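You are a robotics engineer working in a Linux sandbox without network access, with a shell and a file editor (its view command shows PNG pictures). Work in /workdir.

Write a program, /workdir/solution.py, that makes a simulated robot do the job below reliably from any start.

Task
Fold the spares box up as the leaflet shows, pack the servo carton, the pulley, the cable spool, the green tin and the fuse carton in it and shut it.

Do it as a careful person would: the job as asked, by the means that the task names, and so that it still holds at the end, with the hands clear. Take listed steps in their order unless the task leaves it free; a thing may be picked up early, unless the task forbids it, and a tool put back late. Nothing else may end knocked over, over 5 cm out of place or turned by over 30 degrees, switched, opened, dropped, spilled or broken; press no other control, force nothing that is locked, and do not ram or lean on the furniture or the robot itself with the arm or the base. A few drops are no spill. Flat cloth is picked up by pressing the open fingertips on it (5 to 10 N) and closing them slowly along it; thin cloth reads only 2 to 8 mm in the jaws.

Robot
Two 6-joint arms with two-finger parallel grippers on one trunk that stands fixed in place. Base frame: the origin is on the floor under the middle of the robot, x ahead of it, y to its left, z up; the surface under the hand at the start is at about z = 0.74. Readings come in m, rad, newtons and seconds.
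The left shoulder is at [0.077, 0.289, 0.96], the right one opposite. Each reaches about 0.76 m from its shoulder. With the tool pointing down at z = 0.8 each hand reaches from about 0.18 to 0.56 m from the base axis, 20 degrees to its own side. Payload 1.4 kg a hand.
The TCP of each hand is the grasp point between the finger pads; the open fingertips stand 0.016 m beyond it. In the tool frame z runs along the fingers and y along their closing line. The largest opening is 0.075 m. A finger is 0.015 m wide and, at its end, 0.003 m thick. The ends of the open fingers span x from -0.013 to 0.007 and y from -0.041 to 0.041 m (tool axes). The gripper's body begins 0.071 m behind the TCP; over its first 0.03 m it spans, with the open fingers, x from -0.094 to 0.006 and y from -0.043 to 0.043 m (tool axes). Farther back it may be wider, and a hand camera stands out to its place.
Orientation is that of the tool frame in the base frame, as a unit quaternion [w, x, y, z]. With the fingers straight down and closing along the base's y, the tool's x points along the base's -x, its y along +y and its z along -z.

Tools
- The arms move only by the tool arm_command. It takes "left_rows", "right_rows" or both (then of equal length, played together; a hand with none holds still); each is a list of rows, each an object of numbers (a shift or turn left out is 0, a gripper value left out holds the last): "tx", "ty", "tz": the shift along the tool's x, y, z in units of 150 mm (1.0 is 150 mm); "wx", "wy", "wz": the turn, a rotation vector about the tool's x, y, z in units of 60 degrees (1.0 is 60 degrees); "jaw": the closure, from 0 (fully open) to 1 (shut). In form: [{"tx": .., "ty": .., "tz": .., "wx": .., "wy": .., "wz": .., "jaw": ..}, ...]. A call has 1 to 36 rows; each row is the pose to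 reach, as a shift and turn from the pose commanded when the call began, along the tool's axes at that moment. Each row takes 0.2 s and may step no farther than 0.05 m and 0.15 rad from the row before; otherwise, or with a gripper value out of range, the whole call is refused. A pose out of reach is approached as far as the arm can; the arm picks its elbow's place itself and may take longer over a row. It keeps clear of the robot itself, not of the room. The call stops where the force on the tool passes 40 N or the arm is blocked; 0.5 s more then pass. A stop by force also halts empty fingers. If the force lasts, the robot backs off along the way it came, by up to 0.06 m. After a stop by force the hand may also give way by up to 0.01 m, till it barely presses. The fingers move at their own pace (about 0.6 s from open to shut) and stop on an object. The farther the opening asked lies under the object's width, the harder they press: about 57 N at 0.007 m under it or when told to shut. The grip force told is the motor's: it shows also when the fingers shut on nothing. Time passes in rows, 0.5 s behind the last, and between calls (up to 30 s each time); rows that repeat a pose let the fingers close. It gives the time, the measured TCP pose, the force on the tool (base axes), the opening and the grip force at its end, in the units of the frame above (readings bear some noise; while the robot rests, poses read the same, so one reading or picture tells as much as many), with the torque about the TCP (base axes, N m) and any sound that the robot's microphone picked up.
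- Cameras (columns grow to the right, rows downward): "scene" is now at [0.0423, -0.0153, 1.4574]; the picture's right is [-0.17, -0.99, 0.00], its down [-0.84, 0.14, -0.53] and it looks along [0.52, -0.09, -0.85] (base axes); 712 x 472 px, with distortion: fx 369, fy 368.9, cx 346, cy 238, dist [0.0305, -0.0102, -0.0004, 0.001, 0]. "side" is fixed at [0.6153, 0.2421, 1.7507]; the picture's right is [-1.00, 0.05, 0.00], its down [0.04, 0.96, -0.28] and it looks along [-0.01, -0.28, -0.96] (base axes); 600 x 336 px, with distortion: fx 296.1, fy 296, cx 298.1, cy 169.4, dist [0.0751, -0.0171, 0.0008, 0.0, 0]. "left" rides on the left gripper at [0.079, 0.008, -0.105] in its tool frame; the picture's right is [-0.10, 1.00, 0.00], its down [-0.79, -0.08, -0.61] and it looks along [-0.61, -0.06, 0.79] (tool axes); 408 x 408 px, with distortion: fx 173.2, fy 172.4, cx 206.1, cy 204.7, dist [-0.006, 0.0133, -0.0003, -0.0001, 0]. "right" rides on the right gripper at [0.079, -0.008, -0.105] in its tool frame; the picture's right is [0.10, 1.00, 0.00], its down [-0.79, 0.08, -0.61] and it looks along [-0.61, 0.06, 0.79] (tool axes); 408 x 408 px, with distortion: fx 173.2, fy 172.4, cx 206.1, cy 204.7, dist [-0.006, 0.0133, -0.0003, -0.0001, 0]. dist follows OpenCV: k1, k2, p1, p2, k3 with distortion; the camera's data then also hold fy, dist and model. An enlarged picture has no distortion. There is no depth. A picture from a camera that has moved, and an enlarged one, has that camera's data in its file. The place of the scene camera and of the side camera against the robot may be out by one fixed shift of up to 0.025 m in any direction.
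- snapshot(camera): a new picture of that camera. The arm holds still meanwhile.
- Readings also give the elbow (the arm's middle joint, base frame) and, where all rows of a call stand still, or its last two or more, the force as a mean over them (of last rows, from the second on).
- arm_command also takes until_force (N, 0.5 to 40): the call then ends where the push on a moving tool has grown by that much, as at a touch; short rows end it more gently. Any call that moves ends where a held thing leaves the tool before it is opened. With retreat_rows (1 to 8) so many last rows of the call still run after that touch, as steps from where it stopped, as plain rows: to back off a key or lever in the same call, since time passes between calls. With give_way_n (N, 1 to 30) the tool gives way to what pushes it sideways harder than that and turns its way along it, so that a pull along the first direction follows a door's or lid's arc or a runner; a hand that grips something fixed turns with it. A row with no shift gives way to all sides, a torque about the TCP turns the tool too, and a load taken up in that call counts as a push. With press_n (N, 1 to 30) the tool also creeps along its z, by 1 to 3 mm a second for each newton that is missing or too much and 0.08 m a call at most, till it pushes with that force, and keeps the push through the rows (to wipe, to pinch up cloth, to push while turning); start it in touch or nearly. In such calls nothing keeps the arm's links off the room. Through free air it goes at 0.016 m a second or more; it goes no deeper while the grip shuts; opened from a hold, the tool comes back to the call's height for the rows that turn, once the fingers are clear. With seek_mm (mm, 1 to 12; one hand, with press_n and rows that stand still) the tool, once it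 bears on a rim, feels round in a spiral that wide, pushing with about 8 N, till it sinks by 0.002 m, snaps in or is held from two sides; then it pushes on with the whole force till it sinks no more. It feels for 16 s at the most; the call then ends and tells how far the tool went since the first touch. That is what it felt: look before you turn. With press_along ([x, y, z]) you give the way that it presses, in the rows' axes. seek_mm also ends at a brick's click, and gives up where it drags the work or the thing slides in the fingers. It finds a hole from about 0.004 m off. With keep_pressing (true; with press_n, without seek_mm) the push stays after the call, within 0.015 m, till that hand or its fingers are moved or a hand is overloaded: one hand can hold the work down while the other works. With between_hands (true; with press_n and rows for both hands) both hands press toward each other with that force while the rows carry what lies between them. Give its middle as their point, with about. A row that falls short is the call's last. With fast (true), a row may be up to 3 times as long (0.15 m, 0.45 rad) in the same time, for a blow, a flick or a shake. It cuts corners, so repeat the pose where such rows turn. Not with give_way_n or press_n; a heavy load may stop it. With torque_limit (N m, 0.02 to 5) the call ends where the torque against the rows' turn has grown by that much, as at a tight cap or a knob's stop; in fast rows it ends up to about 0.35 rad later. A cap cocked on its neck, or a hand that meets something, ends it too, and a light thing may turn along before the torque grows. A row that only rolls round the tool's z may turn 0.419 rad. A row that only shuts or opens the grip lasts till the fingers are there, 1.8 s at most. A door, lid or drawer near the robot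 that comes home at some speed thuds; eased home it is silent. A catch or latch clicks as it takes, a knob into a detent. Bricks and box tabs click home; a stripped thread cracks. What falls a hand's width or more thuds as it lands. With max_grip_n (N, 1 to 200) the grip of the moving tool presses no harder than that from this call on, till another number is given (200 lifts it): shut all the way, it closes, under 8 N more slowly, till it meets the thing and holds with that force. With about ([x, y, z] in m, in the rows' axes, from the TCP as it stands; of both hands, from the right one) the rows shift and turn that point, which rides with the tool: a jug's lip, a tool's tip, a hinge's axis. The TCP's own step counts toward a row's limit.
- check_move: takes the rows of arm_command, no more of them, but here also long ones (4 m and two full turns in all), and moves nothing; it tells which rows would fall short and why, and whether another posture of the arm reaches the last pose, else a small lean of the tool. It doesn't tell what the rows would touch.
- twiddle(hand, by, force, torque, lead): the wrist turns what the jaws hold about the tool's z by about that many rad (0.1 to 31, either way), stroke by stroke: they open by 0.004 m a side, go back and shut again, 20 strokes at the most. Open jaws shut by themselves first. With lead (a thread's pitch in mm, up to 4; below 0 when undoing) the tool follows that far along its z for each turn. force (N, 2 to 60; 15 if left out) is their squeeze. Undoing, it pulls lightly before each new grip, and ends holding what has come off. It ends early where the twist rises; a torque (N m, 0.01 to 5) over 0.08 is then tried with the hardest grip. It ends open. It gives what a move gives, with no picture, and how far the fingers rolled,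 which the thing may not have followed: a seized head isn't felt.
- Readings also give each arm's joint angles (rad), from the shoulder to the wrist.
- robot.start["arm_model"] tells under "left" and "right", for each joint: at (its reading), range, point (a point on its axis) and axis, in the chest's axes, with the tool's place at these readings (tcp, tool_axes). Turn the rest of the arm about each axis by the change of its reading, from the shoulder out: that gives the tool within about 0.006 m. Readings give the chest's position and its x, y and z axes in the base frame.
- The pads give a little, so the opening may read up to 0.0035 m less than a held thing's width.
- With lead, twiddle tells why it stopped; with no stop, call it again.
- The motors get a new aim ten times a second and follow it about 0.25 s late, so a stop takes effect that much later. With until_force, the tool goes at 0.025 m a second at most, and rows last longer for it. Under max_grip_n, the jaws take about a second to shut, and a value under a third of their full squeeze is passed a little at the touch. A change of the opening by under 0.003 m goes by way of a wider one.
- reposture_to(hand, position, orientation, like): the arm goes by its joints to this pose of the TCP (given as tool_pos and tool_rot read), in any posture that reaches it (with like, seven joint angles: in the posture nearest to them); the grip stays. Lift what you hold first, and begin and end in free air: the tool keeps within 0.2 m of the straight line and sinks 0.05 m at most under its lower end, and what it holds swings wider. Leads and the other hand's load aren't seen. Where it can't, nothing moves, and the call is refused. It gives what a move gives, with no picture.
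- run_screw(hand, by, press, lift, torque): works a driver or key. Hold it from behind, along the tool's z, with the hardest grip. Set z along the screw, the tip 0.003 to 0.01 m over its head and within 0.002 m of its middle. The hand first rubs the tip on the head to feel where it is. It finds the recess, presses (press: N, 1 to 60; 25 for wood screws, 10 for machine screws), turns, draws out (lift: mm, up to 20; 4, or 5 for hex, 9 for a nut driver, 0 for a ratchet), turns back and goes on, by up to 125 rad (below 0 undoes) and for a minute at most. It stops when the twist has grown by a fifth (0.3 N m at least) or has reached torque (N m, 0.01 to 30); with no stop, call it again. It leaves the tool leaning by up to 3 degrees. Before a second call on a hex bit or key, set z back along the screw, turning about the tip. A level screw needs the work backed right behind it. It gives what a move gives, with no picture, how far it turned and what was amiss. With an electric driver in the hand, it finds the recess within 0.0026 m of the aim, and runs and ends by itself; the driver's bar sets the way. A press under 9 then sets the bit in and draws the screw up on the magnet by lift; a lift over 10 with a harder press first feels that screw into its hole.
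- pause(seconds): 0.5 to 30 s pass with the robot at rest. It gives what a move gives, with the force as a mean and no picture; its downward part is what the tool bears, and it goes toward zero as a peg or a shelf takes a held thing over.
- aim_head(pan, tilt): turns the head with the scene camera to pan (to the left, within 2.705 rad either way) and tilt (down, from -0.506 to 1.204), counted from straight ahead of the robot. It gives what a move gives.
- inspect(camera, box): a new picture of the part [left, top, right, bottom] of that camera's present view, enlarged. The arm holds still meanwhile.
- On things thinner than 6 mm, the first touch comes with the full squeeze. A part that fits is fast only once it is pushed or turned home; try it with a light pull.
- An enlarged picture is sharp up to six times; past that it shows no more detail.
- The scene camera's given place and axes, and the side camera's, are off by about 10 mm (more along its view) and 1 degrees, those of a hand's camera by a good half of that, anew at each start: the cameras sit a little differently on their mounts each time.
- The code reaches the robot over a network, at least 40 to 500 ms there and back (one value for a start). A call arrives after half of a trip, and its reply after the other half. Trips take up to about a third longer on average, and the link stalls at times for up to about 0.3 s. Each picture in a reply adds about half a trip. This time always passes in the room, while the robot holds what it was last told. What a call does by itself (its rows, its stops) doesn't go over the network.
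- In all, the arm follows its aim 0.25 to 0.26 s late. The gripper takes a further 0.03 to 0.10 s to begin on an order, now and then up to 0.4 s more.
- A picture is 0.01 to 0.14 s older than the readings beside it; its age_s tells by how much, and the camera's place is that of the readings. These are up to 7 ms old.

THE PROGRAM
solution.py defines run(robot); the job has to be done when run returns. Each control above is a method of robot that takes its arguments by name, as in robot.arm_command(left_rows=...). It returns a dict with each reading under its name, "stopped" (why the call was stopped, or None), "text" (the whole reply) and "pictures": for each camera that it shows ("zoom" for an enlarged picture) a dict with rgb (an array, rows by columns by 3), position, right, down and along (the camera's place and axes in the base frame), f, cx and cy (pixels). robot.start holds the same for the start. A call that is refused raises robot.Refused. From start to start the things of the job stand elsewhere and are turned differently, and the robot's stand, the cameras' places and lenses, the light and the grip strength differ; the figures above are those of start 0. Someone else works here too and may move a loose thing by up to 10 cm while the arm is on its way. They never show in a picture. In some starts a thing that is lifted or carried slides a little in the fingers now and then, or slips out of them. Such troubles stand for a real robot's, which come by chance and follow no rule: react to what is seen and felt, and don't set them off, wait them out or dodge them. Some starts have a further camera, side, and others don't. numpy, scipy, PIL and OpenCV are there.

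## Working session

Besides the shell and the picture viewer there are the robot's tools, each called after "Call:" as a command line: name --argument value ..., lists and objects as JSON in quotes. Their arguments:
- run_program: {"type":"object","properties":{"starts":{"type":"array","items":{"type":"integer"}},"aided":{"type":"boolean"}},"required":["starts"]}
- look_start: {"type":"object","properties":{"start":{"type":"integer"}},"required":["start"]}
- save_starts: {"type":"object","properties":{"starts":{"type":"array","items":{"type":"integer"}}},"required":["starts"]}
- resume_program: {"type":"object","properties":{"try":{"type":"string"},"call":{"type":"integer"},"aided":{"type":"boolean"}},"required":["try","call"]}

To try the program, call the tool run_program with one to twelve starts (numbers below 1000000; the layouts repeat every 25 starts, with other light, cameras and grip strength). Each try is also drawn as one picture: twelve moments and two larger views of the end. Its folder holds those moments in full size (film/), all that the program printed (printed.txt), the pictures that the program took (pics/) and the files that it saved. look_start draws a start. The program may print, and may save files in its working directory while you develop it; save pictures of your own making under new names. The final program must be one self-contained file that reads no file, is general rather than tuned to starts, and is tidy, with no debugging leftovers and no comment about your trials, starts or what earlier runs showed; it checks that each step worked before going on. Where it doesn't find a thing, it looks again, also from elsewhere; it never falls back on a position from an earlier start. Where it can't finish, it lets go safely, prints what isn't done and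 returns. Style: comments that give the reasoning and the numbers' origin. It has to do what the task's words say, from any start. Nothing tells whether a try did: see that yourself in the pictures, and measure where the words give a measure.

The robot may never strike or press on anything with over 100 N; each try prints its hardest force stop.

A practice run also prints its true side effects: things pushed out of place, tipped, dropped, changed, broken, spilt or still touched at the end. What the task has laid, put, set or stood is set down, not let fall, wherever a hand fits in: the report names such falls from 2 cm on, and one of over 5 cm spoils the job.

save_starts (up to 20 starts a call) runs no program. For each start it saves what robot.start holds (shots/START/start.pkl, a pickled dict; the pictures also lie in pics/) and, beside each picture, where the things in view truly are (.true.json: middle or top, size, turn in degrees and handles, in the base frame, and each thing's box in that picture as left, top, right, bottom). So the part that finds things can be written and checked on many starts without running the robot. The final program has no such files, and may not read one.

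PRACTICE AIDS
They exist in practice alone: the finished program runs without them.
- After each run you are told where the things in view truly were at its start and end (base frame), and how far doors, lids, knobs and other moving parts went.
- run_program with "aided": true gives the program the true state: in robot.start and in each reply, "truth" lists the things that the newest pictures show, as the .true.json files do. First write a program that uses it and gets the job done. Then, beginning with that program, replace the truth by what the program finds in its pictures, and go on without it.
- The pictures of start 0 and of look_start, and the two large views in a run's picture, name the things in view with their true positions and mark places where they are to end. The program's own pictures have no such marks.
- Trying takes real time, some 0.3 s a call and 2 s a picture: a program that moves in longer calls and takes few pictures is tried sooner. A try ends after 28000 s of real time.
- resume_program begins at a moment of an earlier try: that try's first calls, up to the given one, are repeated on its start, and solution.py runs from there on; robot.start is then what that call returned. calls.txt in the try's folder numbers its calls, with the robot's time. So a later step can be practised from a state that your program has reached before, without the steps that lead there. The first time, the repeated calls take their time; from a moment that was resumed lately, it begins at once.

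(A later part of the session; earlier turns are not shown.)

```bash
cd /workdir/dev; cat p5_plan.py
```

```text
# ---------------------------------------------------------------- room to move
# The hand as balls (x, y, z, radius) in the tool's frame, measured on pictures of it. A finger is a
# wedge, 68 mm long and 98 mm wide at its root; y counts from its pad.

FINGER_BALLS = np.array([[-10, 6, -38, 14], [-5, 14, -70, 14], [-32, 12, -62, 17], [-58, 14, -72, 16], [-84, 14, -76, 16]], float)
BODY_BALLS = np.array([[-16, 24, -92, 24], [-16, -24, -92, 24], [-76, 24, -92, 24], [-76, -24, -92, 24], [-46, 0, -132, 32],
                       [-46, 0, -182, 36], [15, 0, -135, 9], [50, 0, -135, 9], [85, 0, -132, 20]], float)
HAND_BALLS = np.concatenate([FINGER_BALLS, FINGER_BALLS * [1, -1, 1, 1], BODY_BALLS])
OPENS = np.repeat([0.5, -0.5, 0.0], [5, 5, 9])
RADII = np.r_[HAND_BALLS[:, 3], 36, 36, [46] * 5]
# The shut fingers' two outer faces over their first 40 mm.
NOSE = np.array([[5 - part * (10 + 0.85 * d), s * (3 + 0.3 * d), -d] for d in np.arange(0, 41, 2.0)
                 for part in (0, 0.33, 0.67, 1) for s in (1, -1)])
# Room (mm) that is all a move could wish for, and the least that it may have.
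AMPLE, TIGHT = 25.0, 6.0


def hand_balls(T, jaw):
    return apply_each(T, HAND_BALLS[:, :3] + np.asarray(jaw)[..., None, None] * OPENS[:, None] * EY)


def arm_balls(hand, q, jaw):
    """The middles of the balls of hand, wrist motor and forearm; RADII go with them."""
    T, p, a = chain(hand, q)
    motor = p[..., 4:5, :] + SIDE[hand] * a[..., 4:5, :] * [[45], [78]]
    forearm = p[..., 3:4, :] + (p[..., 2:3, :] - p[..., 3:4, :]) * np.linspace(0, 1, 5)[:, None]
    return np.concatenate([hand_balls(T, jaw), motor, forearm], -2)


def between(a, b):
    """The least gap between each arm in a and any arm in b (arrays of arm_balls)."""
    b = b.reshape(-1, len(RADII), 3)
    gaps = cdist(a.reshape(-1, 3), b.reshape(-1, 3)) - np.tile(RADII, len(b))
    return (gaps.min(1).reshape(a.shape[:-1]) - RADII).min(-1)


def other(hand):
    return 'right' if hand == 'left' else 'left'


def parked(hand):
    """Beside the work, out of the scene camera's view of it and of the other hand's way."""
    return pose([250, 280, 960] if hand == 'left' else [230, -480, 970], axes(-UP, [-1, 0, 0]))


PARKED = {hand: arm_balls(hand, joints_for(hand, parked(hand)), 75) for hand in SIDE}


def box_points(angles, without=(), also=()):
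    """A search tree of points on the panels that stand off the table, at these angles and any further sets."""
    found = [np.zeros((1, 3)) - 1000]
    for poses, (k, name) in itertools.product(map(panel_poses, (angles, *also)), enumerate(PANELS)):
        if name not in without:
            rim = RIM[RIM_OWNER == k][::5]
            points = apply(poses[name], np.concatenate([rim.mean(0) + (rim - rim.mean(0)) * s for s in (1, 0.7, 0.35)]))
            found.append(points[points[:, 2] > 8])
    return cKDTree(np.concatenate(found))


class Way:
    """One way to do a move: its keys in the box frame, a cost for being unusual, and the caller's details."""

    def __init__(self, keys, cost=0.0, **details):
        self.keys, self.cost = keys, cost
        self.__dict__.update(details)


class Ways:
    """The ways to do one move that keep the hand clear of the box's own walls, cheapest first."""

    def __init__(self, ways, walls, shared=None):
        """If the other hand lets go of its hold early, 'shared' tells for how many keys it stays."""
        self.shared = shared
        ways = sorted(ways, key=lambda way: way.cost)
        T = np.array([[key.T for key in way.keys] for way in ways])
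        jaw = np.array([[key.jaw for key in way.keys] for way in ways], float)
        balls = hand_balls(T, jaw)
        clear = (np.minimum(walls.query(balls)[0], balls[..., 2]) + 8 - HAND_BALLS[:, 3]).min((1, 2))
        keep = np.nonzero(clear >= TIGHT)[0]
        self.ways, self.T, self.jaw = [ways[i] for i in keep], T[keep], jaw[keep]
        self.load = np.array([[key.load for key in way.keys] for way in self.ways])
        self.clear, self.cost = np.minimum(clear[keep], AMPLE), np.array([way.cost for way in self.ways])

    def margins(self, model, room, boxes):
        """The least room of each way at each box pose, or without a room only what the joints leave.

        0.01 rad of joint range counts as 1.5 mm. A hand may bear down only where there is table.
        """
        T = boxes[:, None, None] @ self.T
        q = model.joints_for(T)
        margin = np.minimum(150 * model.slack(q).min(-1), self.clear)
        b, w = np.nonzero(margin >= TIGHT)
        if len(b):
            T, q = T[b, w], q[b, w]
            sent = self.sent(model, q, boxes[b], w)
            # The controller takes an arm for blocked if it stays about 0.12 m or 0.4 rad from its aim.
            aim = model.foot(model.x) @ chain(model.hand, sent + model.x[:6])[0]
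            turn = np.arccos(np.clip(((aim * T)[..., :3, :3].sum((-1, -2)) - 1) / 2, -1, 1))
            strain = np.maximum(np.linalg.norm((aim - T)[..., :3, 3], axis=-1), 310 * turn)
            left = [150 * slack(sent) + TIGHT, 1.5 * (112 - strain) + TIGHT]
            if room is not None:
                balls = arm_balls(model.hand, q, self.jaw[w])
                left += [room.margin(balls), between(balls, PARKED[other(model.hand)]) - 12,
                         (from_body(arm_balls(model.hand, sent, self.jaw[w])) - RADII).min(-1) + TIGHT,
                         np.where(self.load[w, :, 2] < -7, on_map(room.support, T[..., :3, 3]) + 15, AMPLE)]
            margin[b, w] = np.minimum(margin[b, w], np.min(left, axis=(0, 2)))
        return margin

    def sent(self, model, q, boxes, which):
        """The postures that are sent for these ways. They lie well beyond the true ones, and the controller checks them."""
        turn = np.swapaxes(boxes[..., :3, :3], -1, -2)
        return q - model.x[:6] + Arm.spring(model.hand, q, self.load[which, :, :3] @ turn, self.load[which, :, 3:] @ turn)

    def scores(self, model, room, boxes):
        """The best score at each box pose: a way's least room less its cost."""
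        parts = np.array_split(boxes, min(len(boxes), 1 + len(boxes) * self.jaw.size // 20000))
        margins = np.concatenate([self.margins(model, room, part) for part in parts])
        return np.where(margins >= TIGHT, margins - self.cost, -np.inf).max(1, initial=-np.inf)

    def balls(self, model, box, which):
        """The arm's balls as they truly are, and as the controller takes them to be."""
        q = model.joints_for(box @ self.T[which])
        return [arm_balls(model.hand, joints, self.jaw[which]) for joints in (q, self.sent(model, q, box, which))]


class Choice:
    def __init__(self, score, hand, way, hold=None):
        self.score, self.hand, self.way, self.hold = score, hand, way, hold


def choose(rig, room, box, ways, holds=None):
    """The best hand and way at this box pose, with a hold for the other hand if the move needs one.

    The score is the least room less the costs. Returns None if nothing leaves TIGHT.
    """
    best = None
    for hand, arm in rig.arms.items():
        margin = ways.margins(arm.model, room, box[None])[0]
        order = [i for i in np.argsort(ways.cost - margin, kind='stable') if margin[i] >= TIGHT]
        if holds is not None and order:
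            model = rig[other(hand)].model
            held = holds.margins(model, room, box[None])[0]
            free = np.nonzero(held >= TIGHT)[0]
            free = free[np.argsort((holds.cost - held)[free], kind='stable')[:150]]
            if not len(free):
                continue
            holding = holds.balls(model, box, free)
        for i in order[:12]:
            score, hold = margin[i] - ways.cost[i], None
            if best and score <= best.score:
                break
            if holds is not None:
                # The controller itself keeps the arms about 8 mm further apart than the balls do.
                true, sent = (balls[:ways.shared] for balls in ways.balls(arm.model, box, i))
                apart = np.minimum(between(holding[0], true).min(-1) - 4, between(holding[1][:, -1], sent) - 8)
                both = np.minimum(np.minimum(held[free], margin[i]), apart)
                scores = np.where(both >= TIGHT, both - ways.cost[i] - holds.cost[free], -np.inf)
                score, hold = scores.max(), holds.ways[free[scores.argmax()]]
            if score > (best.score if best else -np.inf):
                best = Choice(score, hand, ways.ways[i], hold)
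    return best


def route(rig, room, hand, goal, jaw, walls=None, load=0.0):
    """Tool poses that take a hand to a goal through free air, straight in its joints or by one detour.

    walls(points) gives the distance to the box; load is the radius of a thing in the fingers.
    """
    arm, partner = rig[hand], rig[other(hand)]
    a, b = arm.model.joints_for(arm.key.T), arm.model.joints_for(goal)
    standing = arm_balls(partner.hand, partner.model.joints_for(partner.at), partner.width)

    def margin(q):
        balls, tip = arm_balls(hand, q, jaw), chain(hand, q)[0][..., :3, 3]
        room_left = np.minimum(np.minimum(room.margin(balls), between(balls, standing) - 8), 150 * arm.model.slack(q) + 10)
        tip_room = np.minimum(tip[..., 2] - TABLE_Z, room.distance(tip))
        if walls is not None:
            room_left = np.minimum(room_left, (walls(balls) + 8 - RADII).min(-1))
            tip_room = np.minimum(tip_room, walls(tip))
        return np.minimum(room_left, tip_room - load - jaw / 4 - 5)

    # Near its ends a route need have no more room than the ends themselves.
    s = np.linspace(0, 1, 13)[1:, None]
    ends = margin(np.array([a, b]))
    wanted = np.minimum(AMPLE, np.minimum(ends[0] - 2 + 3 * np.arange(24), ends[1] - 2 + 3 * np.arange(24)[::-1]))
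    rng, best = np.random.default_rng(0), None
    for count, width in ((1, 0.0), (60, 0.12), (150, 0.3), (400, 0.55)):
        part = rng.uniform(0.1, 0.9, (count, 1)) if width else np.array([[0.5]])
        via = a + part * (b - a) + rng.normal(size=(count, 6)) * width * [1, 1, 1, 1, 1, 2]
        q = np.concatenate([a + s * (via - a)[:, None], via[:, None] + s * (b - via)[:, None]], 1)
        lack = np.maximum(wanted - margin(q), 0).max(1)
        length = np.linalg.norm(via - a, axis=1) + np.linalg.norm(b - via, axis=1)
        i = np.argmin(lack + length)
        if best is None or lack[i] < best[0]:
            best = lack[i], q[i]
        if best[0] < 1:
            break
    if best[0] > AMPLE - TIGHT:
        raise Failed(f'the {hand} hand has no clear way to {np.round(goal[:3, 3])}')
    steps = int(np.clip(np.abs(np.diff(best[1], axis=0)).max(1).sum() / 0.26, 1, 12))
    return list(arm.model.foot(arm.model.x) @ chain(hand, best[1][np.linspace(-1, 23, 2 * steps + 1)[1:].round().astype(int)])[0])


def travel(rig, room, hand, key, walls=None, load=0.0):
    arm = rig[hand]
    arm.trim = np.zeros(6)
    jaw = arm.key.jaw if key.jaw is None else key.jaw
    for attempt in range(2):
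        if attempt:
            rig.jump(hand, arm.at)
        if not rig.move(hand, *[Key(T, jaw) for T in route(rig, room, hand, key.T, max(jaw, arm.width), walls, load)],
                        step=40.0, turn=7.5, hold=1):
            if arm.adrift:
                rig.jump(hand, key.T)
            return
    raise Failed(f'the {hand} hand met something on its way')


# ---------------------------------------------------------------- where to put the box
# No one place on the table suits all folds, so the box is slid about between them. These are the places
# (x, y, yaw) that are considered; every second one along each axis is tried for working at.

PLACES = np.stack(np.meshgrid(np.arange(200.0, 561, 20), np.arange(-340.0, 261, 20), np.arange(-180.0, 180, 10), indexing='ij'), -1)
# Points of the box that have to stay over the table, and by how much.
FEET, FOOTING = np.array([[0.0, 0, 0], [-90, 110, 0], [90, 110, 0], [0, 240, 0]]), np.array([40.0, -15, -15, 0])


def outline(*shapes):
    """Points on the rims of all panels, for each of these sets of angles."""
    found = []
    for angles in shapes:
        poses = panel_poses(angles)
        found += [apply(poses[name], np.concatenate([mid_plane(PANELS[name][3]), RIM[RIM_OWNER == k][::45]])) for k, name in enumerate(PANELS)]
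    found = np.concatenate(found)
    return found[np.unique(np.round(found / 12), axis=0, return_index=True)[1]]


def box_margin(room, boxes, points):
    """The room that the box itself has; it may come closer to things than a hand, as a touch is harmless."""
    footing = (on_map(room.support, apply_each(boxes, FEET)) - FOOTING).min(-1)
    return np.minimum(np.minimum(room.distance(apply_each(boxes, points)).min(-1) + 8, footing), AMPLE)


class Step:
    """A move as it is planned: its ways, the holds that go with it, and the box's shapes on the way."""

    def __init__(self, ways, holds, *shapes):
        self.ways, self.holds, self.points = ways, holds, outline(*shapes)

    def shuffled(self, failures):
        """Upsets the order of the ways after a failure, so that the same one isn't tried over and over."""
        rng = np.random.default_rng(failures)
        for ways in filter(None, (self.ways, self.holds)):
            ways.cost = ways.cost + rng.uniform(0, 3 * failures, len(ways.cost))
        return self

    def choose(self, rig, room, box):
        margin = box_margin(room, box, self.points)
        choice = choose(rig, room, box, self.ways, self.holds) if margin > 0 else None
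        if choice:
            choice.score -= (AMPLE - margin) / 3
        return choice

    def hopes(self, rig, room, boxes):
        """What the score can be at best at each box pose, from the joints' ranges alone."""
        margin, hopes = box_margin(room, boxes, self.points), np.full(len(boxes), -np.inf)
        fits = margin > 0
        for hand in SIDE if fits.any() else ():
            scores = self.ways.scores(rig[hand].model, None, boxes[fits])
            if self.holds:
                scores = np.minimum(scores, self.holds.scores(rig[other(hand)].model, None, boxes[fits]))
            hopes[fits] = np.maximum(hopes[fits], scores)
        return hopes - (AMPLE - margin) / 3


class Slides:
    """The shortest slides from a box pose to all PLACES. Ten degrees count as 30 mm, and tight spots many times over."""

    def __init__(self, rig, room, box, angles, grips):
        self.start, self.places = np.array([*box[:2, 3], yaw_of(box)]), PLACES.reshape(-1, 3)
        margin = box_margin(room, on_table(*self.places.T), outline(angles))
        free = margin > -10
        reach = np.max([grips.scores(arm.model, room, on_table(*self.places[free].T)) for arm in rig.arms.values()], axis=0)
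        margin[free] = np.clip(reach + 4, -30, margin[free])
        off = self.places - self.start
        first = np.argmin(np.linalg.norm(np.c_[off[:, :2], 3 * wrap(off[:, 2])], axis=1) - margin / 2)
        weight = np.where(margin >= min(3, margin[first]), 1 + np.exp((18 - margin) / 4), np.inf)
        index, edges = np.arange(len(margin)).reshape(PLACES.shape[:3]), []
        padded = np.pad(index, ((1, 1), (1, 1), (0, 0)), mode='edge')
        for i, j, k in itertools.product((-1, 0, 1), repeat=3):
            a, b = index.ravel(), np.roll(padded, (i, j, k), (0, 1, 2))[1:-1, 1:-1].ravel()
            a, b = a[a != b], b[a != b]
            step = self.places[a] - self.places[b]
            edges.append(np.c_[a, b, np.linalg.norm(np.c_[step[:, :2], 3 * wrap(step[:, 2])], axis=1) * (weight[a] + weight[b]) / 2])
        edges = np.concatenate(edges)
        a, b, cost = np.unique(edges[np.isfinite(edges[:, 2])], axis=0).T
        graph = coo_matrix((cost, (a.astype(int), b.astype(int))), shape=(len(margin),) * 2)
        self.cost, self.before = dijkstra(graph.tocsr(), indices=first, return_predecessors=True)

    def stops(self):
        index = np.arange(len(self.cost)).reshape(PLACES.shape[:3])[::2, ::2, ::2].ravel()
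        return index[np.isfinite(self.cost[index])]

    def poses(self, index):
        return on_table(*self.places[index].T)

    def path(self, index):
        """The box poses on the way to a place, with the grid's corners rounded off."""
        chain_ = [index]
        while self.before[chain_[-1]] >= 0:
            chain_.append(self.before[chain_[-1]])
        path = np.vstack([self.start, self.places[chain_[::-1]]])
        path[:, 2] = np.degrees(np.unwrap(np.radians(path[:, 2])))
        for _ in range(2):
            path[1:-1] = (path[:-2] + 2 * path[1:-1] + path[2:]) / 4
        return on_table(*path.T)


class Shifts(Slides):
    """Straight slides without a turn, which is all that fingertips pressed on the flat blank can do."""

    def __init__(self, rig, room, box, angles, grips):
        self.start = np.array([*box[:2, 3], yaw_of(box)])
        self.places = self.start + [(x, y, 0) for x in range(-160, 161, 20) for y in range(-160, 161, 20)]
        points, self.cost = outline(angles), np.linalg.norm(self.places - self.start, axis=1)
        for i in range(len(self.cost)):
            margin = box_margin(room, self.path(i), points)
            reach = max(grips.margins(arm.model, room, self.path(i)).min(0).max() for arm in rig.arms.values())
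            if margin.min() < min(3, margin[0] - 2) or reach < TIGHT:
                self.cost[i] = np.inf

    def stops(self):
        return np.nonzero(np.isfinite(self.cost))[0]

    def path(self, index):
        return on_table(*np.linspace(self.start, self.places[index], 5).T)


def worth(score):
    """What a step's score adds to a place: nothing if it can't be done, and no more beyond an easy 20."""
    return np.where(np.isfinite(score), np.clip(score + 4, 1, 24), 0)


def best_place(rig, room, slides, steps, later, toll):
    """The path to the place that suits these steps best, and the later ones if it can, and its best score.

    toll is what each mm of sliding takes off a place's worth.
    """
    stops, weights = slides.stops(), np.r_[[1.0] * len(steps), [0.3] * len(later)]
    scores = np.array([step.hopes(rig, room, slides.poses(stops)) for step in steps + later])
    toll, exact = toll * 300 * np.log1p(slides.cost[stops] / 300), np.zeros(scores.shape, bool)
    # The best-looking place is worked out exactly, step by step, till it stays the best.
    while len(stops):
        first = worth(scores[:len(steps)]).max(0)
        value = np.where(first > 0, 2 * first + weights @ worth(scores) - toll, -np.inf)
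        i = value.argmax()
        if np.isinf(value[i]):
            break
        todo = np.nonzero(~exact[:, i] & np.isfinite(scores[:, i]))[0]
        if not len(todo):
            log('place', ints(slides.places[stops[i]]), ints(scores[:, i]), 'evals', exact.sum(), 'cost', round(slides.cost[stops[i]]))
            return slides.path(stops[i]), scores[:len(steps), i].max()
        choice = (steps + later)[todo[0]].choose(rig, room, slides.poses(stops[i]))
        scores[todo[0], i], exact[todo[0], i] = choice.score if choice else -np.inf, True
    return None, -np.inf
```

```bash
cd /workdir/dev; cat p4_cal.py p6_fold.py
```

```text
# ---------------------------------------------------------------- calibration
# The readings may be 20 mm off, but the card is 3 mm thick. The flat blank serves as a target:
# each hand views it in several postures, and its own fingertips tie the camera to the tool.

LENS = np.array([77.0, 0, -121])
TIP_WINDOW = [140, 140, 280, 280]
BACKLASH = math.radians(0.1)


def apexes(width):
    """The corners of the fingertips nearest the camera, in the tool's frame."""
    return np.array([[4.5, -width / 2 - 1.0, 0.0], [4.5, width / 2 + 1.0, 0.0]])


def find_apexes(zooms, lens, width):
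    """The two fingertip corners in enlarged hand pictures, or None.

    The fingers are all that stays dark while the background changes from view to view.
    """
    bright = cv2.GaussianBlur(np.max([z.rgb.max(axis=2) for z in zooms], axis=0), (0, 0), 1.0)
    found = []
    for u, v in zooms[0].flat(apply(inverse(lens), apexes(width))).astype(int):
        left, top = max(0, u - 60), max(0, v - 70)
        window = bright[top:v + 90, left:u + 60]
        level = cv2.threshold(window, 0, 255, cv2.THRESH_OTSU)[0]
        _, labels, stats, _ = cv2.connectedComponentsWithStats((window <= level).astype(np.uint8))
        rooted = [k for k in np.unique(labels[-1]) if k]
        if not rooted:
            return None
        k = max(rooted, key=lambda k: stats[k, cv2.CC_STAT_AREA])
        rows, columns = np.nonzero(labels == k)
        tip = rows < rows.min() + 4
        row, column = rows.min(), round(columns[tip].mean())
        if row < 12 or row > len(window) - 20 or np.ptp(columns[tip]) > 16:
            return None
        # The end lies where the brightness is halfway between the finger's and the background's.
        profile = window[row - 8:row + 9, column].astype(float)
        if profile[:3].mean() < 1.5 * profile[-3:].mean():
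            return None
        light = np.clip((profile - profile[-3:].mean()) / (profile[:3].mean() - profile[-3:].mean()), 0, 1)
        found.append([left + columns[tip].mean(), top + row - 8.5 + light.sum()])
    return np.array(found)


def camera_play(model, q):
    """The covariance of the hand camera's pose, in its own axes, that the joints' backlash leaves."""
    here = model.tool(q) @ model.lens()
    J = jacobian(lambda v: gap(here, model.tool(v) @ model.lens()), q, [1e-4] * 6)[1]
    return J @ J.T * BACKLASH ** 2 + spread(0.15, 0.03)


def solve_calibration(models, views, tips, box):
    """Fits both arms' models and the blank's place (x, y, yaw) to all views; returns that place.

    views holds (hand, joint readings, Fit); tips maps a hand to (zoom, pixels, opening).
    """
    hands = list(models)
    spreads = np.r_[np.tile(ArmModel.SPREAD, len(hands)), 60.0, 60.0, 20.0]
    centre = np.r_[np.zeros(len(spreads) - 3), box]
    z = np.r_[np.concatenate([models[h].x for h in hands]), box]
    steps = np.r_[ArmModel.SPREAD, 1.0, 1.0, 1.0] * 1e-3
    misfit = []
    for round_ in range(6):
        H, g, misfit = np.diag(spreads ** -2), (z - centre) / spreads ** 2, []
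        for k, hand in enumerate(hands):
            model, own = models[hand], np.r_[18 * k:18 * k + 18, len(z) - 3:len(z)]
            terms = [(lambda v, q=q, fit=fit: gap(fit.camera, inverse(on_table(*v[18:])) @ model.tool(q, v[:18]) @ model.lens(v[:18])),
                      fit.cov[:6, :6] + camera_play(model, q)) for h, q, fit in views if h == hand]
            if hand in tips:
                zoom, pixels, width = tips[hand]
                terms.append((lambda v: (zoom.flat(apply(inverse(model.lens(v[:18])), apexes(width))) - pixels).ravel(),
                              np.eye(4) * 0.6 ** 2))
            for f, cov in terms:
                e, J = jacobian(f, z[own], steps)
                W = np.linalg.inv(cov)
                misfit.append(math.sqrt(e @ W @ e / len(e)))
                if round_ >= 2:
                    W = W / (1 + (misfit[-1] / 2.5) ** 2)
                H[np.ix_(own, own)] += J.T @ W @ J
                g[own] += J.T @ W @ e
        z = z - np.linalg.solve(H, g)
        for k, hand in enumerate(hands):
            models[hand].x = z[18 * k:18 * k + 18]
    return z[-3:], float(np.median(misfit))


def survey_poses(hand, room, box, count):
    """Poses that look down on the blank and differ most in their joints, in an order that is short to drive."""
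    rng, found = np.random.default_rng(0), []
    for _ in range(4000):
        R = axes(rot([*rng.normal(size=2), 0], 42 * math.sqrt(rng.uniform())) @ -UP, [*rng.normal(size=2), 0])
        sight, spot = R @ [-0.61, 0, 0.79], apply(box, rng.uniform([-110, -120, 0], [110, 190, 0]))
        camera = spot + sight * (rng.uniform(75, 130) + (R @ LENS)[2]) / min(sight[2], -0.65)
        T = pose(camera - R @ LENS, R)
        q = joints_for(hand, T)
        if slack(q) > 0.15 and q[2] < 2.45 and sight[2] < -0.65 and min(T[0, 3], camera[0], spot[0] + 30) > 240:
            balls = arm_balls(hand, q, 75)
            if min(room.margin(balls), between(balls, PARKED[other(hand)]) - 30) > 35:
                found.append((q * [2, 2, 1.5, 1, 1, 0.5], T))
    if len(found) < count:
        raise Failed(f'the {hand} hand cannot get a view of the blank')
    Q = np.array([q for q, _ in found])
    chosen = [int(np.linalg.norm(Q - Q.mean(0), axis=1).argmin())]
    while len(chosen) < count:
        chosen.append(int(np.linalg.norm(Q[:, None] - Q[chosen], axis=2).min(1).argmax()))
    order = min(itertools.permutations(chosen), key=lambda o: np.abs(np.diff(Q[list(o)] / [2, 2, 1.5, 1, 1, 0.5], axis=0)).max(1).sum())
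    return [found[i][1] for i in order]


def find_blank(picture, camera, near=None):
    """The Fit of the flat blank in a picture from a camera that isn't calibrated, or None."""
    box = search_box(picture, camera, {}, near)
    if box is None:
        return None
    guess = inverse(box) @ camera
    fit = fit_box(picture, guess, level_play(guess, 10, 4) + spread(15, 3), widest=14)
    log('blank', fit.count, round(fit.share, 2))
    return fit if fit.share > 0.7 and fit.count > 250 else None


def calibrate(rig, room, box, pictures, count=7):
    """Fits both arms' models; returns the blank's pose as the calibrated arms see it.

    Adds scene pictures to the list while each arm is away from where it parks and hides the table.
    """
    views, tips = [], {}
    for hand, arm in rig.arms.items():
        zooms = []
        for k, T in enumerate(survey_poses(hand, room, box, count)):
            travel(rig, room, hand, Key(T, 75))
            fit = find_blank(rig.picture(hand), arm.camera, box)
            if fit:
                views.append((hand, arm.q, fit))
            if hand not in tips:
                zooms.append(rig.zoom(hand, TIP_WINDOW))
                pixels = find_apexes(zooms, arm.model.mount, 75) if len(zooms) > 2 else None
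                if pixels is not None:
                    tips[hand] = zooms[0], pixels, 75
            if k in (0, count - 1):
                pictures.append(rig.picture('scene'))
        travel(rig, room, hand, Key(parked(hand)))
        if hand not in tips or sum(v[0] == hand for v in views) < count - 3:
            raise Failed(f'the {hand} camera gave too few clear views of the blank')
    place, misfit = solve_calibration({h: a.model for h, a in rig.arms.items()}, views, tips, [*box[:2, 3], yaw_of(box)])
    log('cal', place, round(misfit, 2), *[np.r_[np.degrees(a.model.x[:6]), a.model.x[12:15], np.degrees(a.model.x[15:])] for a in rig.arms.values()])
    DEBUG['cal'] = [(h, q, f.camera, f.cov) for h, q, f in views]
    if misfit > 3:
        raise Failed('the views of the blank do not agree')
    return on_table(*place)

# ---------------------------------------------------------------- ways to fold
# A crease keeps half of a brief bend, and 0.6 of it once it has been held for SET seconds.
SET, KEPT = 12.0, 0.585
SIDES = ('left side', 'right side')
# The opening with which the fingers go down astride a wall.
ASTRIDE = 30.0
COMPASS = [np.array([cos(a), sin(a), 0.0]) for a in range(0, 360, 45)]


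def leant(direction, deg):
    """The turn that leans an upright hand this far towards a level direction."""
    return rot(cross(UP, direction), deg)


def leans(*degrees):
    return [(0, EX)] + [(deg, direction) for deg in degrees for direction in COMPASS]


class Straddle:
    """Hand poses for folding a flap that lies on the table, with one hand.

    The inner fingertip pins the card 'inset' mm inside the crease and the outer pad holds the
    flap's edge. Tilting the hand about the inner tip lifts the edge; nothing has to get under it.
    """

    def __init__(self, name, along, flip, pitch, inset, box=np.eye(4), press=21.0):
        self.name, self.along, self.flip, self.pitch, self.inset, self.press = name, along, flip, pitch, inset, press
        _, point, away, _ = PANELS[name]
        out = np.array([*away, 0.0])
        self.frame = box @ pose(np.array([*point, 0.0]) + along * np.abs(cross(UP, out)), np.column_stack([out, cross(UP, out), UP]))

    def moved(self, inset, box):
        return Straddle(self.name, self.along, self.flip, self.pitch, inset, box, self.press)

    def closed(self, tilt):
        """The flap lies flat against the outer pad, at 90 degrees more than the tilt."""
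        return self.key(tilt, self.inset * cos(tilt) + 1.5, self.inset * cos(tilt) - 2)

    def over(self, angle, press=None):
        """The outer tip, halfway up the flap's back, presses it over to this angle."""
        r = self.inset / 2
        x, z = self.inset + r * cos(angle) + 1.5 * sin(angle), r * sin(angle) - 1.5 * cos(angle) - 1.5
        return self.key(math.degrees(math.atan2(z, x)), math.hypot(x, z), math.hypot(x, z) - 1.5, press)

    def key(self, tilt, opening, jaw=None, press=None, above=0.0, shove=0.0):
        """The inner tip stays put when the fingers stand 'opening' apart; jaw is what is asked of them."""
        F = self.frame
        pin = apply(F, [-self.inset, 0, CARD + 5 * abs(sin(self.pitch)) + 3 * sin(max(tilt, 0)) + above])
        R = F[:3, :3] @ rot(-EY, tilt) @ rot(EX, self.pitch) @ axes(-UP, [0, self.flip, 0])
        middle = pin + F[:3, :3] @ [cos(tilt), 0, sin(tilt)] * opening / 2
        return Key(pose(middle, R), opening if jaw is None else jaw, -(self.press if press is None else press) * UP - shove * F[:3, 0], at=pin)


def straddles(name, alongs, inset, tilt, length=None):
    for (k, along), flip, pitch in itertools.product(enumerate(alongs), (1, -1), (0, -10, 10, -20, 20)):
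        s = Straddle(name, along, flip, pitch, inset)
        keys = [s.key(0, 75, above=70), s.key(-3, 75), s.key(30, 60), s.key(tilt, 20)]
        yield Way(keys + ([s.moved(length, np.eye(4)).over(120)] if length else []), 0.4 * abs(pitch) + k, straddle=s)


def wall_grips(names, pitches, ys=(0, -30, 30), z=22.0):
    for name, flip, pitch, y in itertools.product(names, (1, -1), pitches, ys):
        yield pose([PANELS[name][1][0], y, z], rot(EX, pitch) @ axes(-UP, [0, flip, 0])), pitch, y


def holds(spots, sides, ys, z=22.0):
    """Ways to hold the box down: shut fingers on one of these spots, or a grip on one of these sides.

    An arm that leans far out is too soft for the full press.
    """
    for (k, spot), (deg, direction) in itertools.product(enumerate(spots), leans(18, 32, 44)):
        for roll, press in itertools.product((0, 50, -50) if deg else range(0, 360, 45), {0: [17], 18: [17], 32: [17, 11], 44: [11]}[deg]):
            R = leant(direction, deg) @ axes(-UP, rot(UP, roll) @ direction)
            key = Key(pose([*spot, CARD + 5 * sin(deg)], R), 0, -press * UP)
            yield Way([key.raised(80), key], 0.05 * deg + 0.3 * k + (17 - press) / 2)
    for (G, pitch, y), press in itertools.product(wall_grips(sides, (0, -15, 15, -30, 30, -42, 42), ys, z), (14, 8)):
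        key = Key(G, ASTRIDE, -press * UP)
        yield Way([key.raised(70), key], 1 + 0.04 * abs(pitch) + (14 - press) / 3)


EAR_BEND = {-1: 142.0, 1: 163.0}


def ear_keys(name, rest, lean, rolls, steps):
    """Shut fingers push an ear round its crease; the side wall rests at 'rest' degrees.

    A push near the crease would tip the side inwards till the ear jams on the card below, so it
    lands 17 mm from the ear's end. Also returns how far the fingers overhang the ear on the whole.
    """
    side, (_, y), (_, away), outline = PANELS[name]
    across = PANELS[side][2][0]
    spot = [across * (HALF_W + 23), away * (max(abs(p[1]) for p in outline) - 17), CARD / 2]
    keys, overhang = [], []
    for part in np.linspace(0, 1, steps + 1):
        angle, roll = -20 + part * (EAR_BEND[away] + 20), rolls[0] + part * (rolls[1] - rolls[0])
        R = lean @ axes(-UP, [across * sin(roll), -away * cos(roll), 0])
        # The push stands the side upright as it goes.
        E = panel_poses({side: np.interp(angle, [0, 60], [rest, max(rest, 87)]), name: angle})[name]
        push, nose = unit(E[:3, 2] * [1, 1, 0]), NOSE @ R.T
        low = nose[nose[:, 2] <= 16]
        lead = (low @ push).max()
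        touch = np.average(low, axis=0, weights=np.exp(low @ push - lead)) * [1, 1, 0]
        touch += push * (lead - touch @ push)
        overhang.append((lead - (nose[:8] @ push).max()) / 16)
        keys.append(Key(pose(apply(E, spot) - touch - push * CARD / 2, R), 0, push * max(angle, 0) / EAR_BEND[away]))
    return keys, max(overhang[0] / 2.5, overhang[1] / 1.6, *overhang[2:])


def ear_pushes(name, rest):
    wall = box_points({PANELS[name][0]: 88}, [n for n in PANELS if n != PANELS[name][0]])
    for (deg, direction), first, turn in itertools.product(leans(14, 28), range(-140, 121, 20), (0, 45, 90)):
        lean, rolls = leant(direction, deg), (first, first + turn)
        keys, overhang = ear_keys(name, rest, lean, rolls, 4)
        if overhang < 0.38 and wall.query(np.concatenate([apply(key.T, NOSE) for key in keys]))[0].min() > 6:
            yield Way([keys[0].raised(60), *keys, keys[3].raised(60)], 0.1 * deg + 0.02 * turn + 15 * overhang, lean=lean, rolls=rolls)


# The front wall, its top and the inner wall are three creases in a row, and whichever bears the
# largest moment takes all the bend. These paths come from a static model of that. A row gives a
# fingertip's y and z, the force (y, z) needed there, the hand's outward lean and its opening.
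# RAISE is for the outer pad, which drags the edge upwards so that the front wall's crease goes first.
RAISE = [(-179, 5, 0, 0, 0, 66), (-168, 6, 1, 1, 0, 66), (-158, 20, 2, 3, 0, 60), (-143, 38, 2.5, 3, 0, 50),
         (-123, 55, 3, 3, 0, 40), (-99, 67, 3, 2, 0, 34), (-72, 70, 3, 0, 0, 30)]
# ROLL is for the inner tip. It keeps pushing inwards till the outer finger is low enough to catch the
# front wall, which the lean brings about sooner; then both go down astride the doubled wall.
ROLL = [(-154, 66, 0, 0, 0, 10), (-110, 76, 1, 0, 0, 40), (-76, 79, 2, -1, 6, 52), (-48, 73, 1, -2, 12, 52),
        (-37, 60, 1, -4, 12, 56), (-35, 50, 0, -6, 12, 58), (-44, 44, -1, -8, 12, 56), (-45, 36, -1, -10, 12, 46),
        (-44, 28, 0, -10, 8, 37), (-46, 19, 0, -8, 4, 32), (-66.6, 15, 0, 0, 0, 10)]
# Once they have been bent, top and inner wall point inwards by themselves, and ROLL starts lower.
ROLL_AGAIN = [(-62, 84, 0, 0, 15, 62), (-58, 54, 0, -1, 15, 62), (-45, 47, 1, -3, 15, 56), (-40, 43, 1, -6, 13, 46), *ROLL[7:]]


def front_keys(path, x, flip, pitch):
    keys = []
    for y, z, fy, fz, lean, jaw in path:
        R = rot(EX, lean) @ rot(EY, pitch) @ axes(-UP, [flip, 0, 0])
        tip, inward = np.array([x, y, z + 5 * abs(sin(pitch))]), R[:, 1] * np.sign(R[1, 1])
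        keys.append(Key(pose(tip + inward * (jaw / 2 if path is RAISE else -jaw / 2 - 1.5), R), jaw, [0, fy, fz], at=tip))
    return keys


def front_ways():
    for x, flip, pitch in itertools.product((0, -35, 35, -65, 65), (1, -1), (0, -10, 10, -20, 20)):
        up, over = front_keys(RAISE, x, flip, pitch), front_keys(ROLL, x, flip, pitch)
        yield Way([up[0].raised(60), up[0], up[-1], over[0].raised(30), over[0], over[5], over[-1], over[-1].raised(70)],
                  0.03 * abs(x) + 0.3 * abs(pitch), shape=(x, flip, pitch))


def top_presses():
    """Shut fingers on the wall top, which drives the inner wall's tabs into their slots."""
    for x, (deg, direction), roll in itertools.product((0, -45, 45), leans(15), range(0, 360, 45)):
        key = Key(pose([x, -73, 47 + 5 * sin(deg)], leant(direction, deg) @ axes(-UP, [cos(roll), sin(roll), 0])), 0, -20 * UP)
        # The fingers' 10 mm long ends are surest to meet the 9 mm wide top if they lie across it.
        yield Way([key.raised(45), key], 0.03 * abs(x) + 0.3 * deg + 2 * abs(cos(roll)))


def slide_grips(angles, pitches, ys):
    """Ways to take the box along: by a side wall, or under the open fingertips while it has none."""
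    tip = angles.get('floor', 0)
    names = [name for name in SIDES if angles.get(name, 0) > 55]
    keys = [(Key(tipped(tip) @ G, ASTRIDE), 0.15 * abs(pitch - tip) + 0.03 * abs(y)) for G, pitch, y in wall_grips(names, tip + np.array(pitches), ys)]
    for y, direction, pitch in () if names else itertools.product((0, 170), COMPASS[::2], pitches):
        G = pose([0, y, CARD + 5 * abs(sin(pitch))], axes(-UP, direction) @ rot(EY, pitch))
        keys.append((Key(G, 75, -14 * UP), 0.15 * abs(pitch) + 0.02 * y))
    return Ways([Way([key.raised(70), key], cost) for key, cost in keys], box_points({}))


def viewpoints(spot, distance):
    """Ways for a hand camera to look at a spot, 12 degrees off the fingers' direction, where they hide nothing."""
    for (deg, direction), roll in itertools.product(leans(18, 36, 52), range(0, 360, 30)):
        R = leant(direction, deg) @ axes(-UP, [cos(roll), sin(roll), 0])
        sight = R @ [-sin(12), 0, cos(12)]
        yield Way([Key(pose(spot - distance * sight - R @ LENS, R), 75)], 30 * (1 + sight[2]))


def tipping(G, deg):
    """The key for a grip G on a side wall when the floor is tipped so far; the table takes the back crease's moment."""
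    return Key(tipped(deg) @ G, 0, -UP * deg / 18, at=np.array([G[0, 3], 121.7, 0]))


def tips(turns, pitches):
    """Ways to grip a side wall with the floor at the first of these angles, and to take it through the rest."""
    for G, pitch, y in wall_grips(SIDES, pitches):
        keys = [tipping(G, deg).with_jaw(30) for deg in turns]
        yield Way([keys[0].raised(70), *keys, keys[-1].raised(70)], 0.05 * abs(pitch - max(turns) / 2) + 0.03 * abs(y), G=G)


# The lid's rise (degrees from the table), how far from its far edge it is pushed, and how far the
# fingers stay behind the true arc. Sliding towards the hinge, they hold the box down by friction;
# staying behind, they draw the flap in past the front wall.
SHUT = [(30, 16, 0), (45, 16, 0), (60, 16, 0), (75, 16, 0), (90, 16, 0), (103, 18, 0), (115, 20, 0),
        (128, 25, 0), (140, 30, 2), (152, 35, 5), (162, 38, 8), (170, 38, 8), (176, 38, 4), (180, 38, 0)]
LET_GO = 8


def lid_angles(rise):
    return {'back': min(rise, 90), 'lid': max(rise - 90, 0)}


def shut_keys(path, x, roll, first, last):
    """Shut fingers push the lid over: with their side on its far edge, later with their tip on its face."""
    keys = []
    for rise, inset, behind in path:
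        R = from_rotvec(np.radians(first + (last - first) * (rise - 30) / 150)) @ axes(-UP, [cos(roll), sin(roll), 0])
        L = panel_poses(lid_angles(rise))['lid']
        nose, push = NOSE[NOSE[:, 2] >= -16], L[:3, 2]
        lead = nose @ R.T @ push
        touch = np.average(nose, axis=0, weights=np.exp(lead - lead.max()))
        spot = apply(L, [x, 266.5 - inset - touch[2], 0]) + behind * EY
        force = 2.0 * (push if rise > 90 else -EY / sin(rise)) * min(1, max(0, rise - 25) / 40)
        keys.append(Key(pose(spot - R @ touch, R), 0, force))
    return keys


def shut_ways():
    for x, roll, back, (deg, direction), (deg2, direction2) in itertools.product((-55, 55), range(-180, 180, 30), (0,), leans(15, 30), leans(20)):
        first, last = deg * cross(UP, direction), deg2 * cross(UP, direction2)
        nose = NOSE @ (from_rotvec(np.radians(first)) @ axes(-UP, [cos(roll), sin(roll), 0])).T
        # At first the lid is nearly level, and a finger that overhangs its edge would only press it down.
        overhang = (nose[:8, 1].min() - nose[NOSE[:, 2] >= -20, 1].min()) / 20
        if overhang < 0.12:
            keys = shut_keys([(20, 16, 12), *SHUT[2::3], SHUT[-1]], x, roll, first, last)
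            yield Way([keys[0].raised(70), *keys, keys[-1].raised(60)], 0.1 * deg + 0.1 * deg2, shape=(x, roll, first, last))


EARS = tuple(f'{hand} {end} ear' for end in ('front', 'back') for hand in SIDE)
TUCKS = ('left wing', 'right wing', 'flap')
TIP_TURNS = (0, 38, 76, 40)
# The angles that each move is expected to leave; those of exactly 90 degrees are held by the tabs.
LEAVES = {**{name: {name: 80} for name in SIDES}, **{name: {name: 88} for name in EARS}, **{name: {name: 95} for name in TUCKS},
          'top': {'top': 25}, 'front': dict.fromkeys(('front', 'top', 'inner', *SIDES, *EARS[:2]), 90), 'tabs': {},
          'back': {'floor': 33, 'back': 0}, 'floor': {'floor': 0, 'back': 33}, 'lid': {'back': 90, 'lid': 90}}


def plan_step(name, angles):
    """The Step for a move when the box's creases stand at these angles."""
    walls, nothing = box_points(angles), box_points({})
    if name in SIDES:
        return Step(Ways(straddles(name, (0,), 24, 34, 45), box_points(angles, [name])), None, *[{**angles, name: a} for a in (0, 60, 120)])
    if name in EARS:
        side = PANELS[name][0]
        across, away = PANELS[side][2][0], PANELS[name][2][1]
        spots = [(-across * x, -away * y) for x, y in ((40, 30), (0, 30), (70, -10), (-40, 40))]
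        spots += [(x, y) for x in (-60, 60) for y in (-120, 110, 200)]
        return Step(Ways(ear_pushes(name, angles[side]), box_points(angles, [name])),
                    Ways(holds(spots, [s for s in SIDES if s != side], (0, -35, 35)), walls), angles)
    if name == 'top':
        return Step(Ways(straddles(name, (0, -25, 25, -92, 92), 19, 37), box_points(angles, ['top', 'inner'])), None, angles)
    if name == 'front':
        spots = [(x, y) for y in (35, 15, 50) for x in (0, -40, 40, -75, 75)]
        return Step(Ways(front_ways(), box_points(angles, ['front', 'top', 'inner', *EARS[:2]])),
                    Ways(holds(spots, SIDES, (35, 10)), walls), angles, {**angles, 'front': 70})
    if name == 'tabs':
        return Step(Ways(top_presses(), nothing), None, angles)
    if name == 'back':
        return Step(Ways(tips(TIP_TURNS, range(20, 61, 8)), nothing), None, *[{**angles, 'floor': a, 'back': 0} for a in TIP_TURNS[:3]])
    if name in TUCKS:
        alongs = (0, -40, 40) if name == 'flap' else (205, 220, 190)
        return Step(Ways(straddles(name, alongs, 32, 34, 37), box_points(angles, [name])), None, angles)
    if name == 'floor':
        return Step(Ways(tips((angles['floor'], 0), (0, 15, 30, 45)), nothing), None, angles, {**angles, **LEAVES[name]})
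    lids = [{**angles, **lid_angles(rise)} for rise in (33, 70, 100, 120, SHUT[LET_GO][0] + 4)]
    return Step(Ways(shut_ways(), nothing, 5), Ways(holds([], SIDES, (-50, -35), 27), box_points(lids[2], also=lids[3:])), *lids)
```

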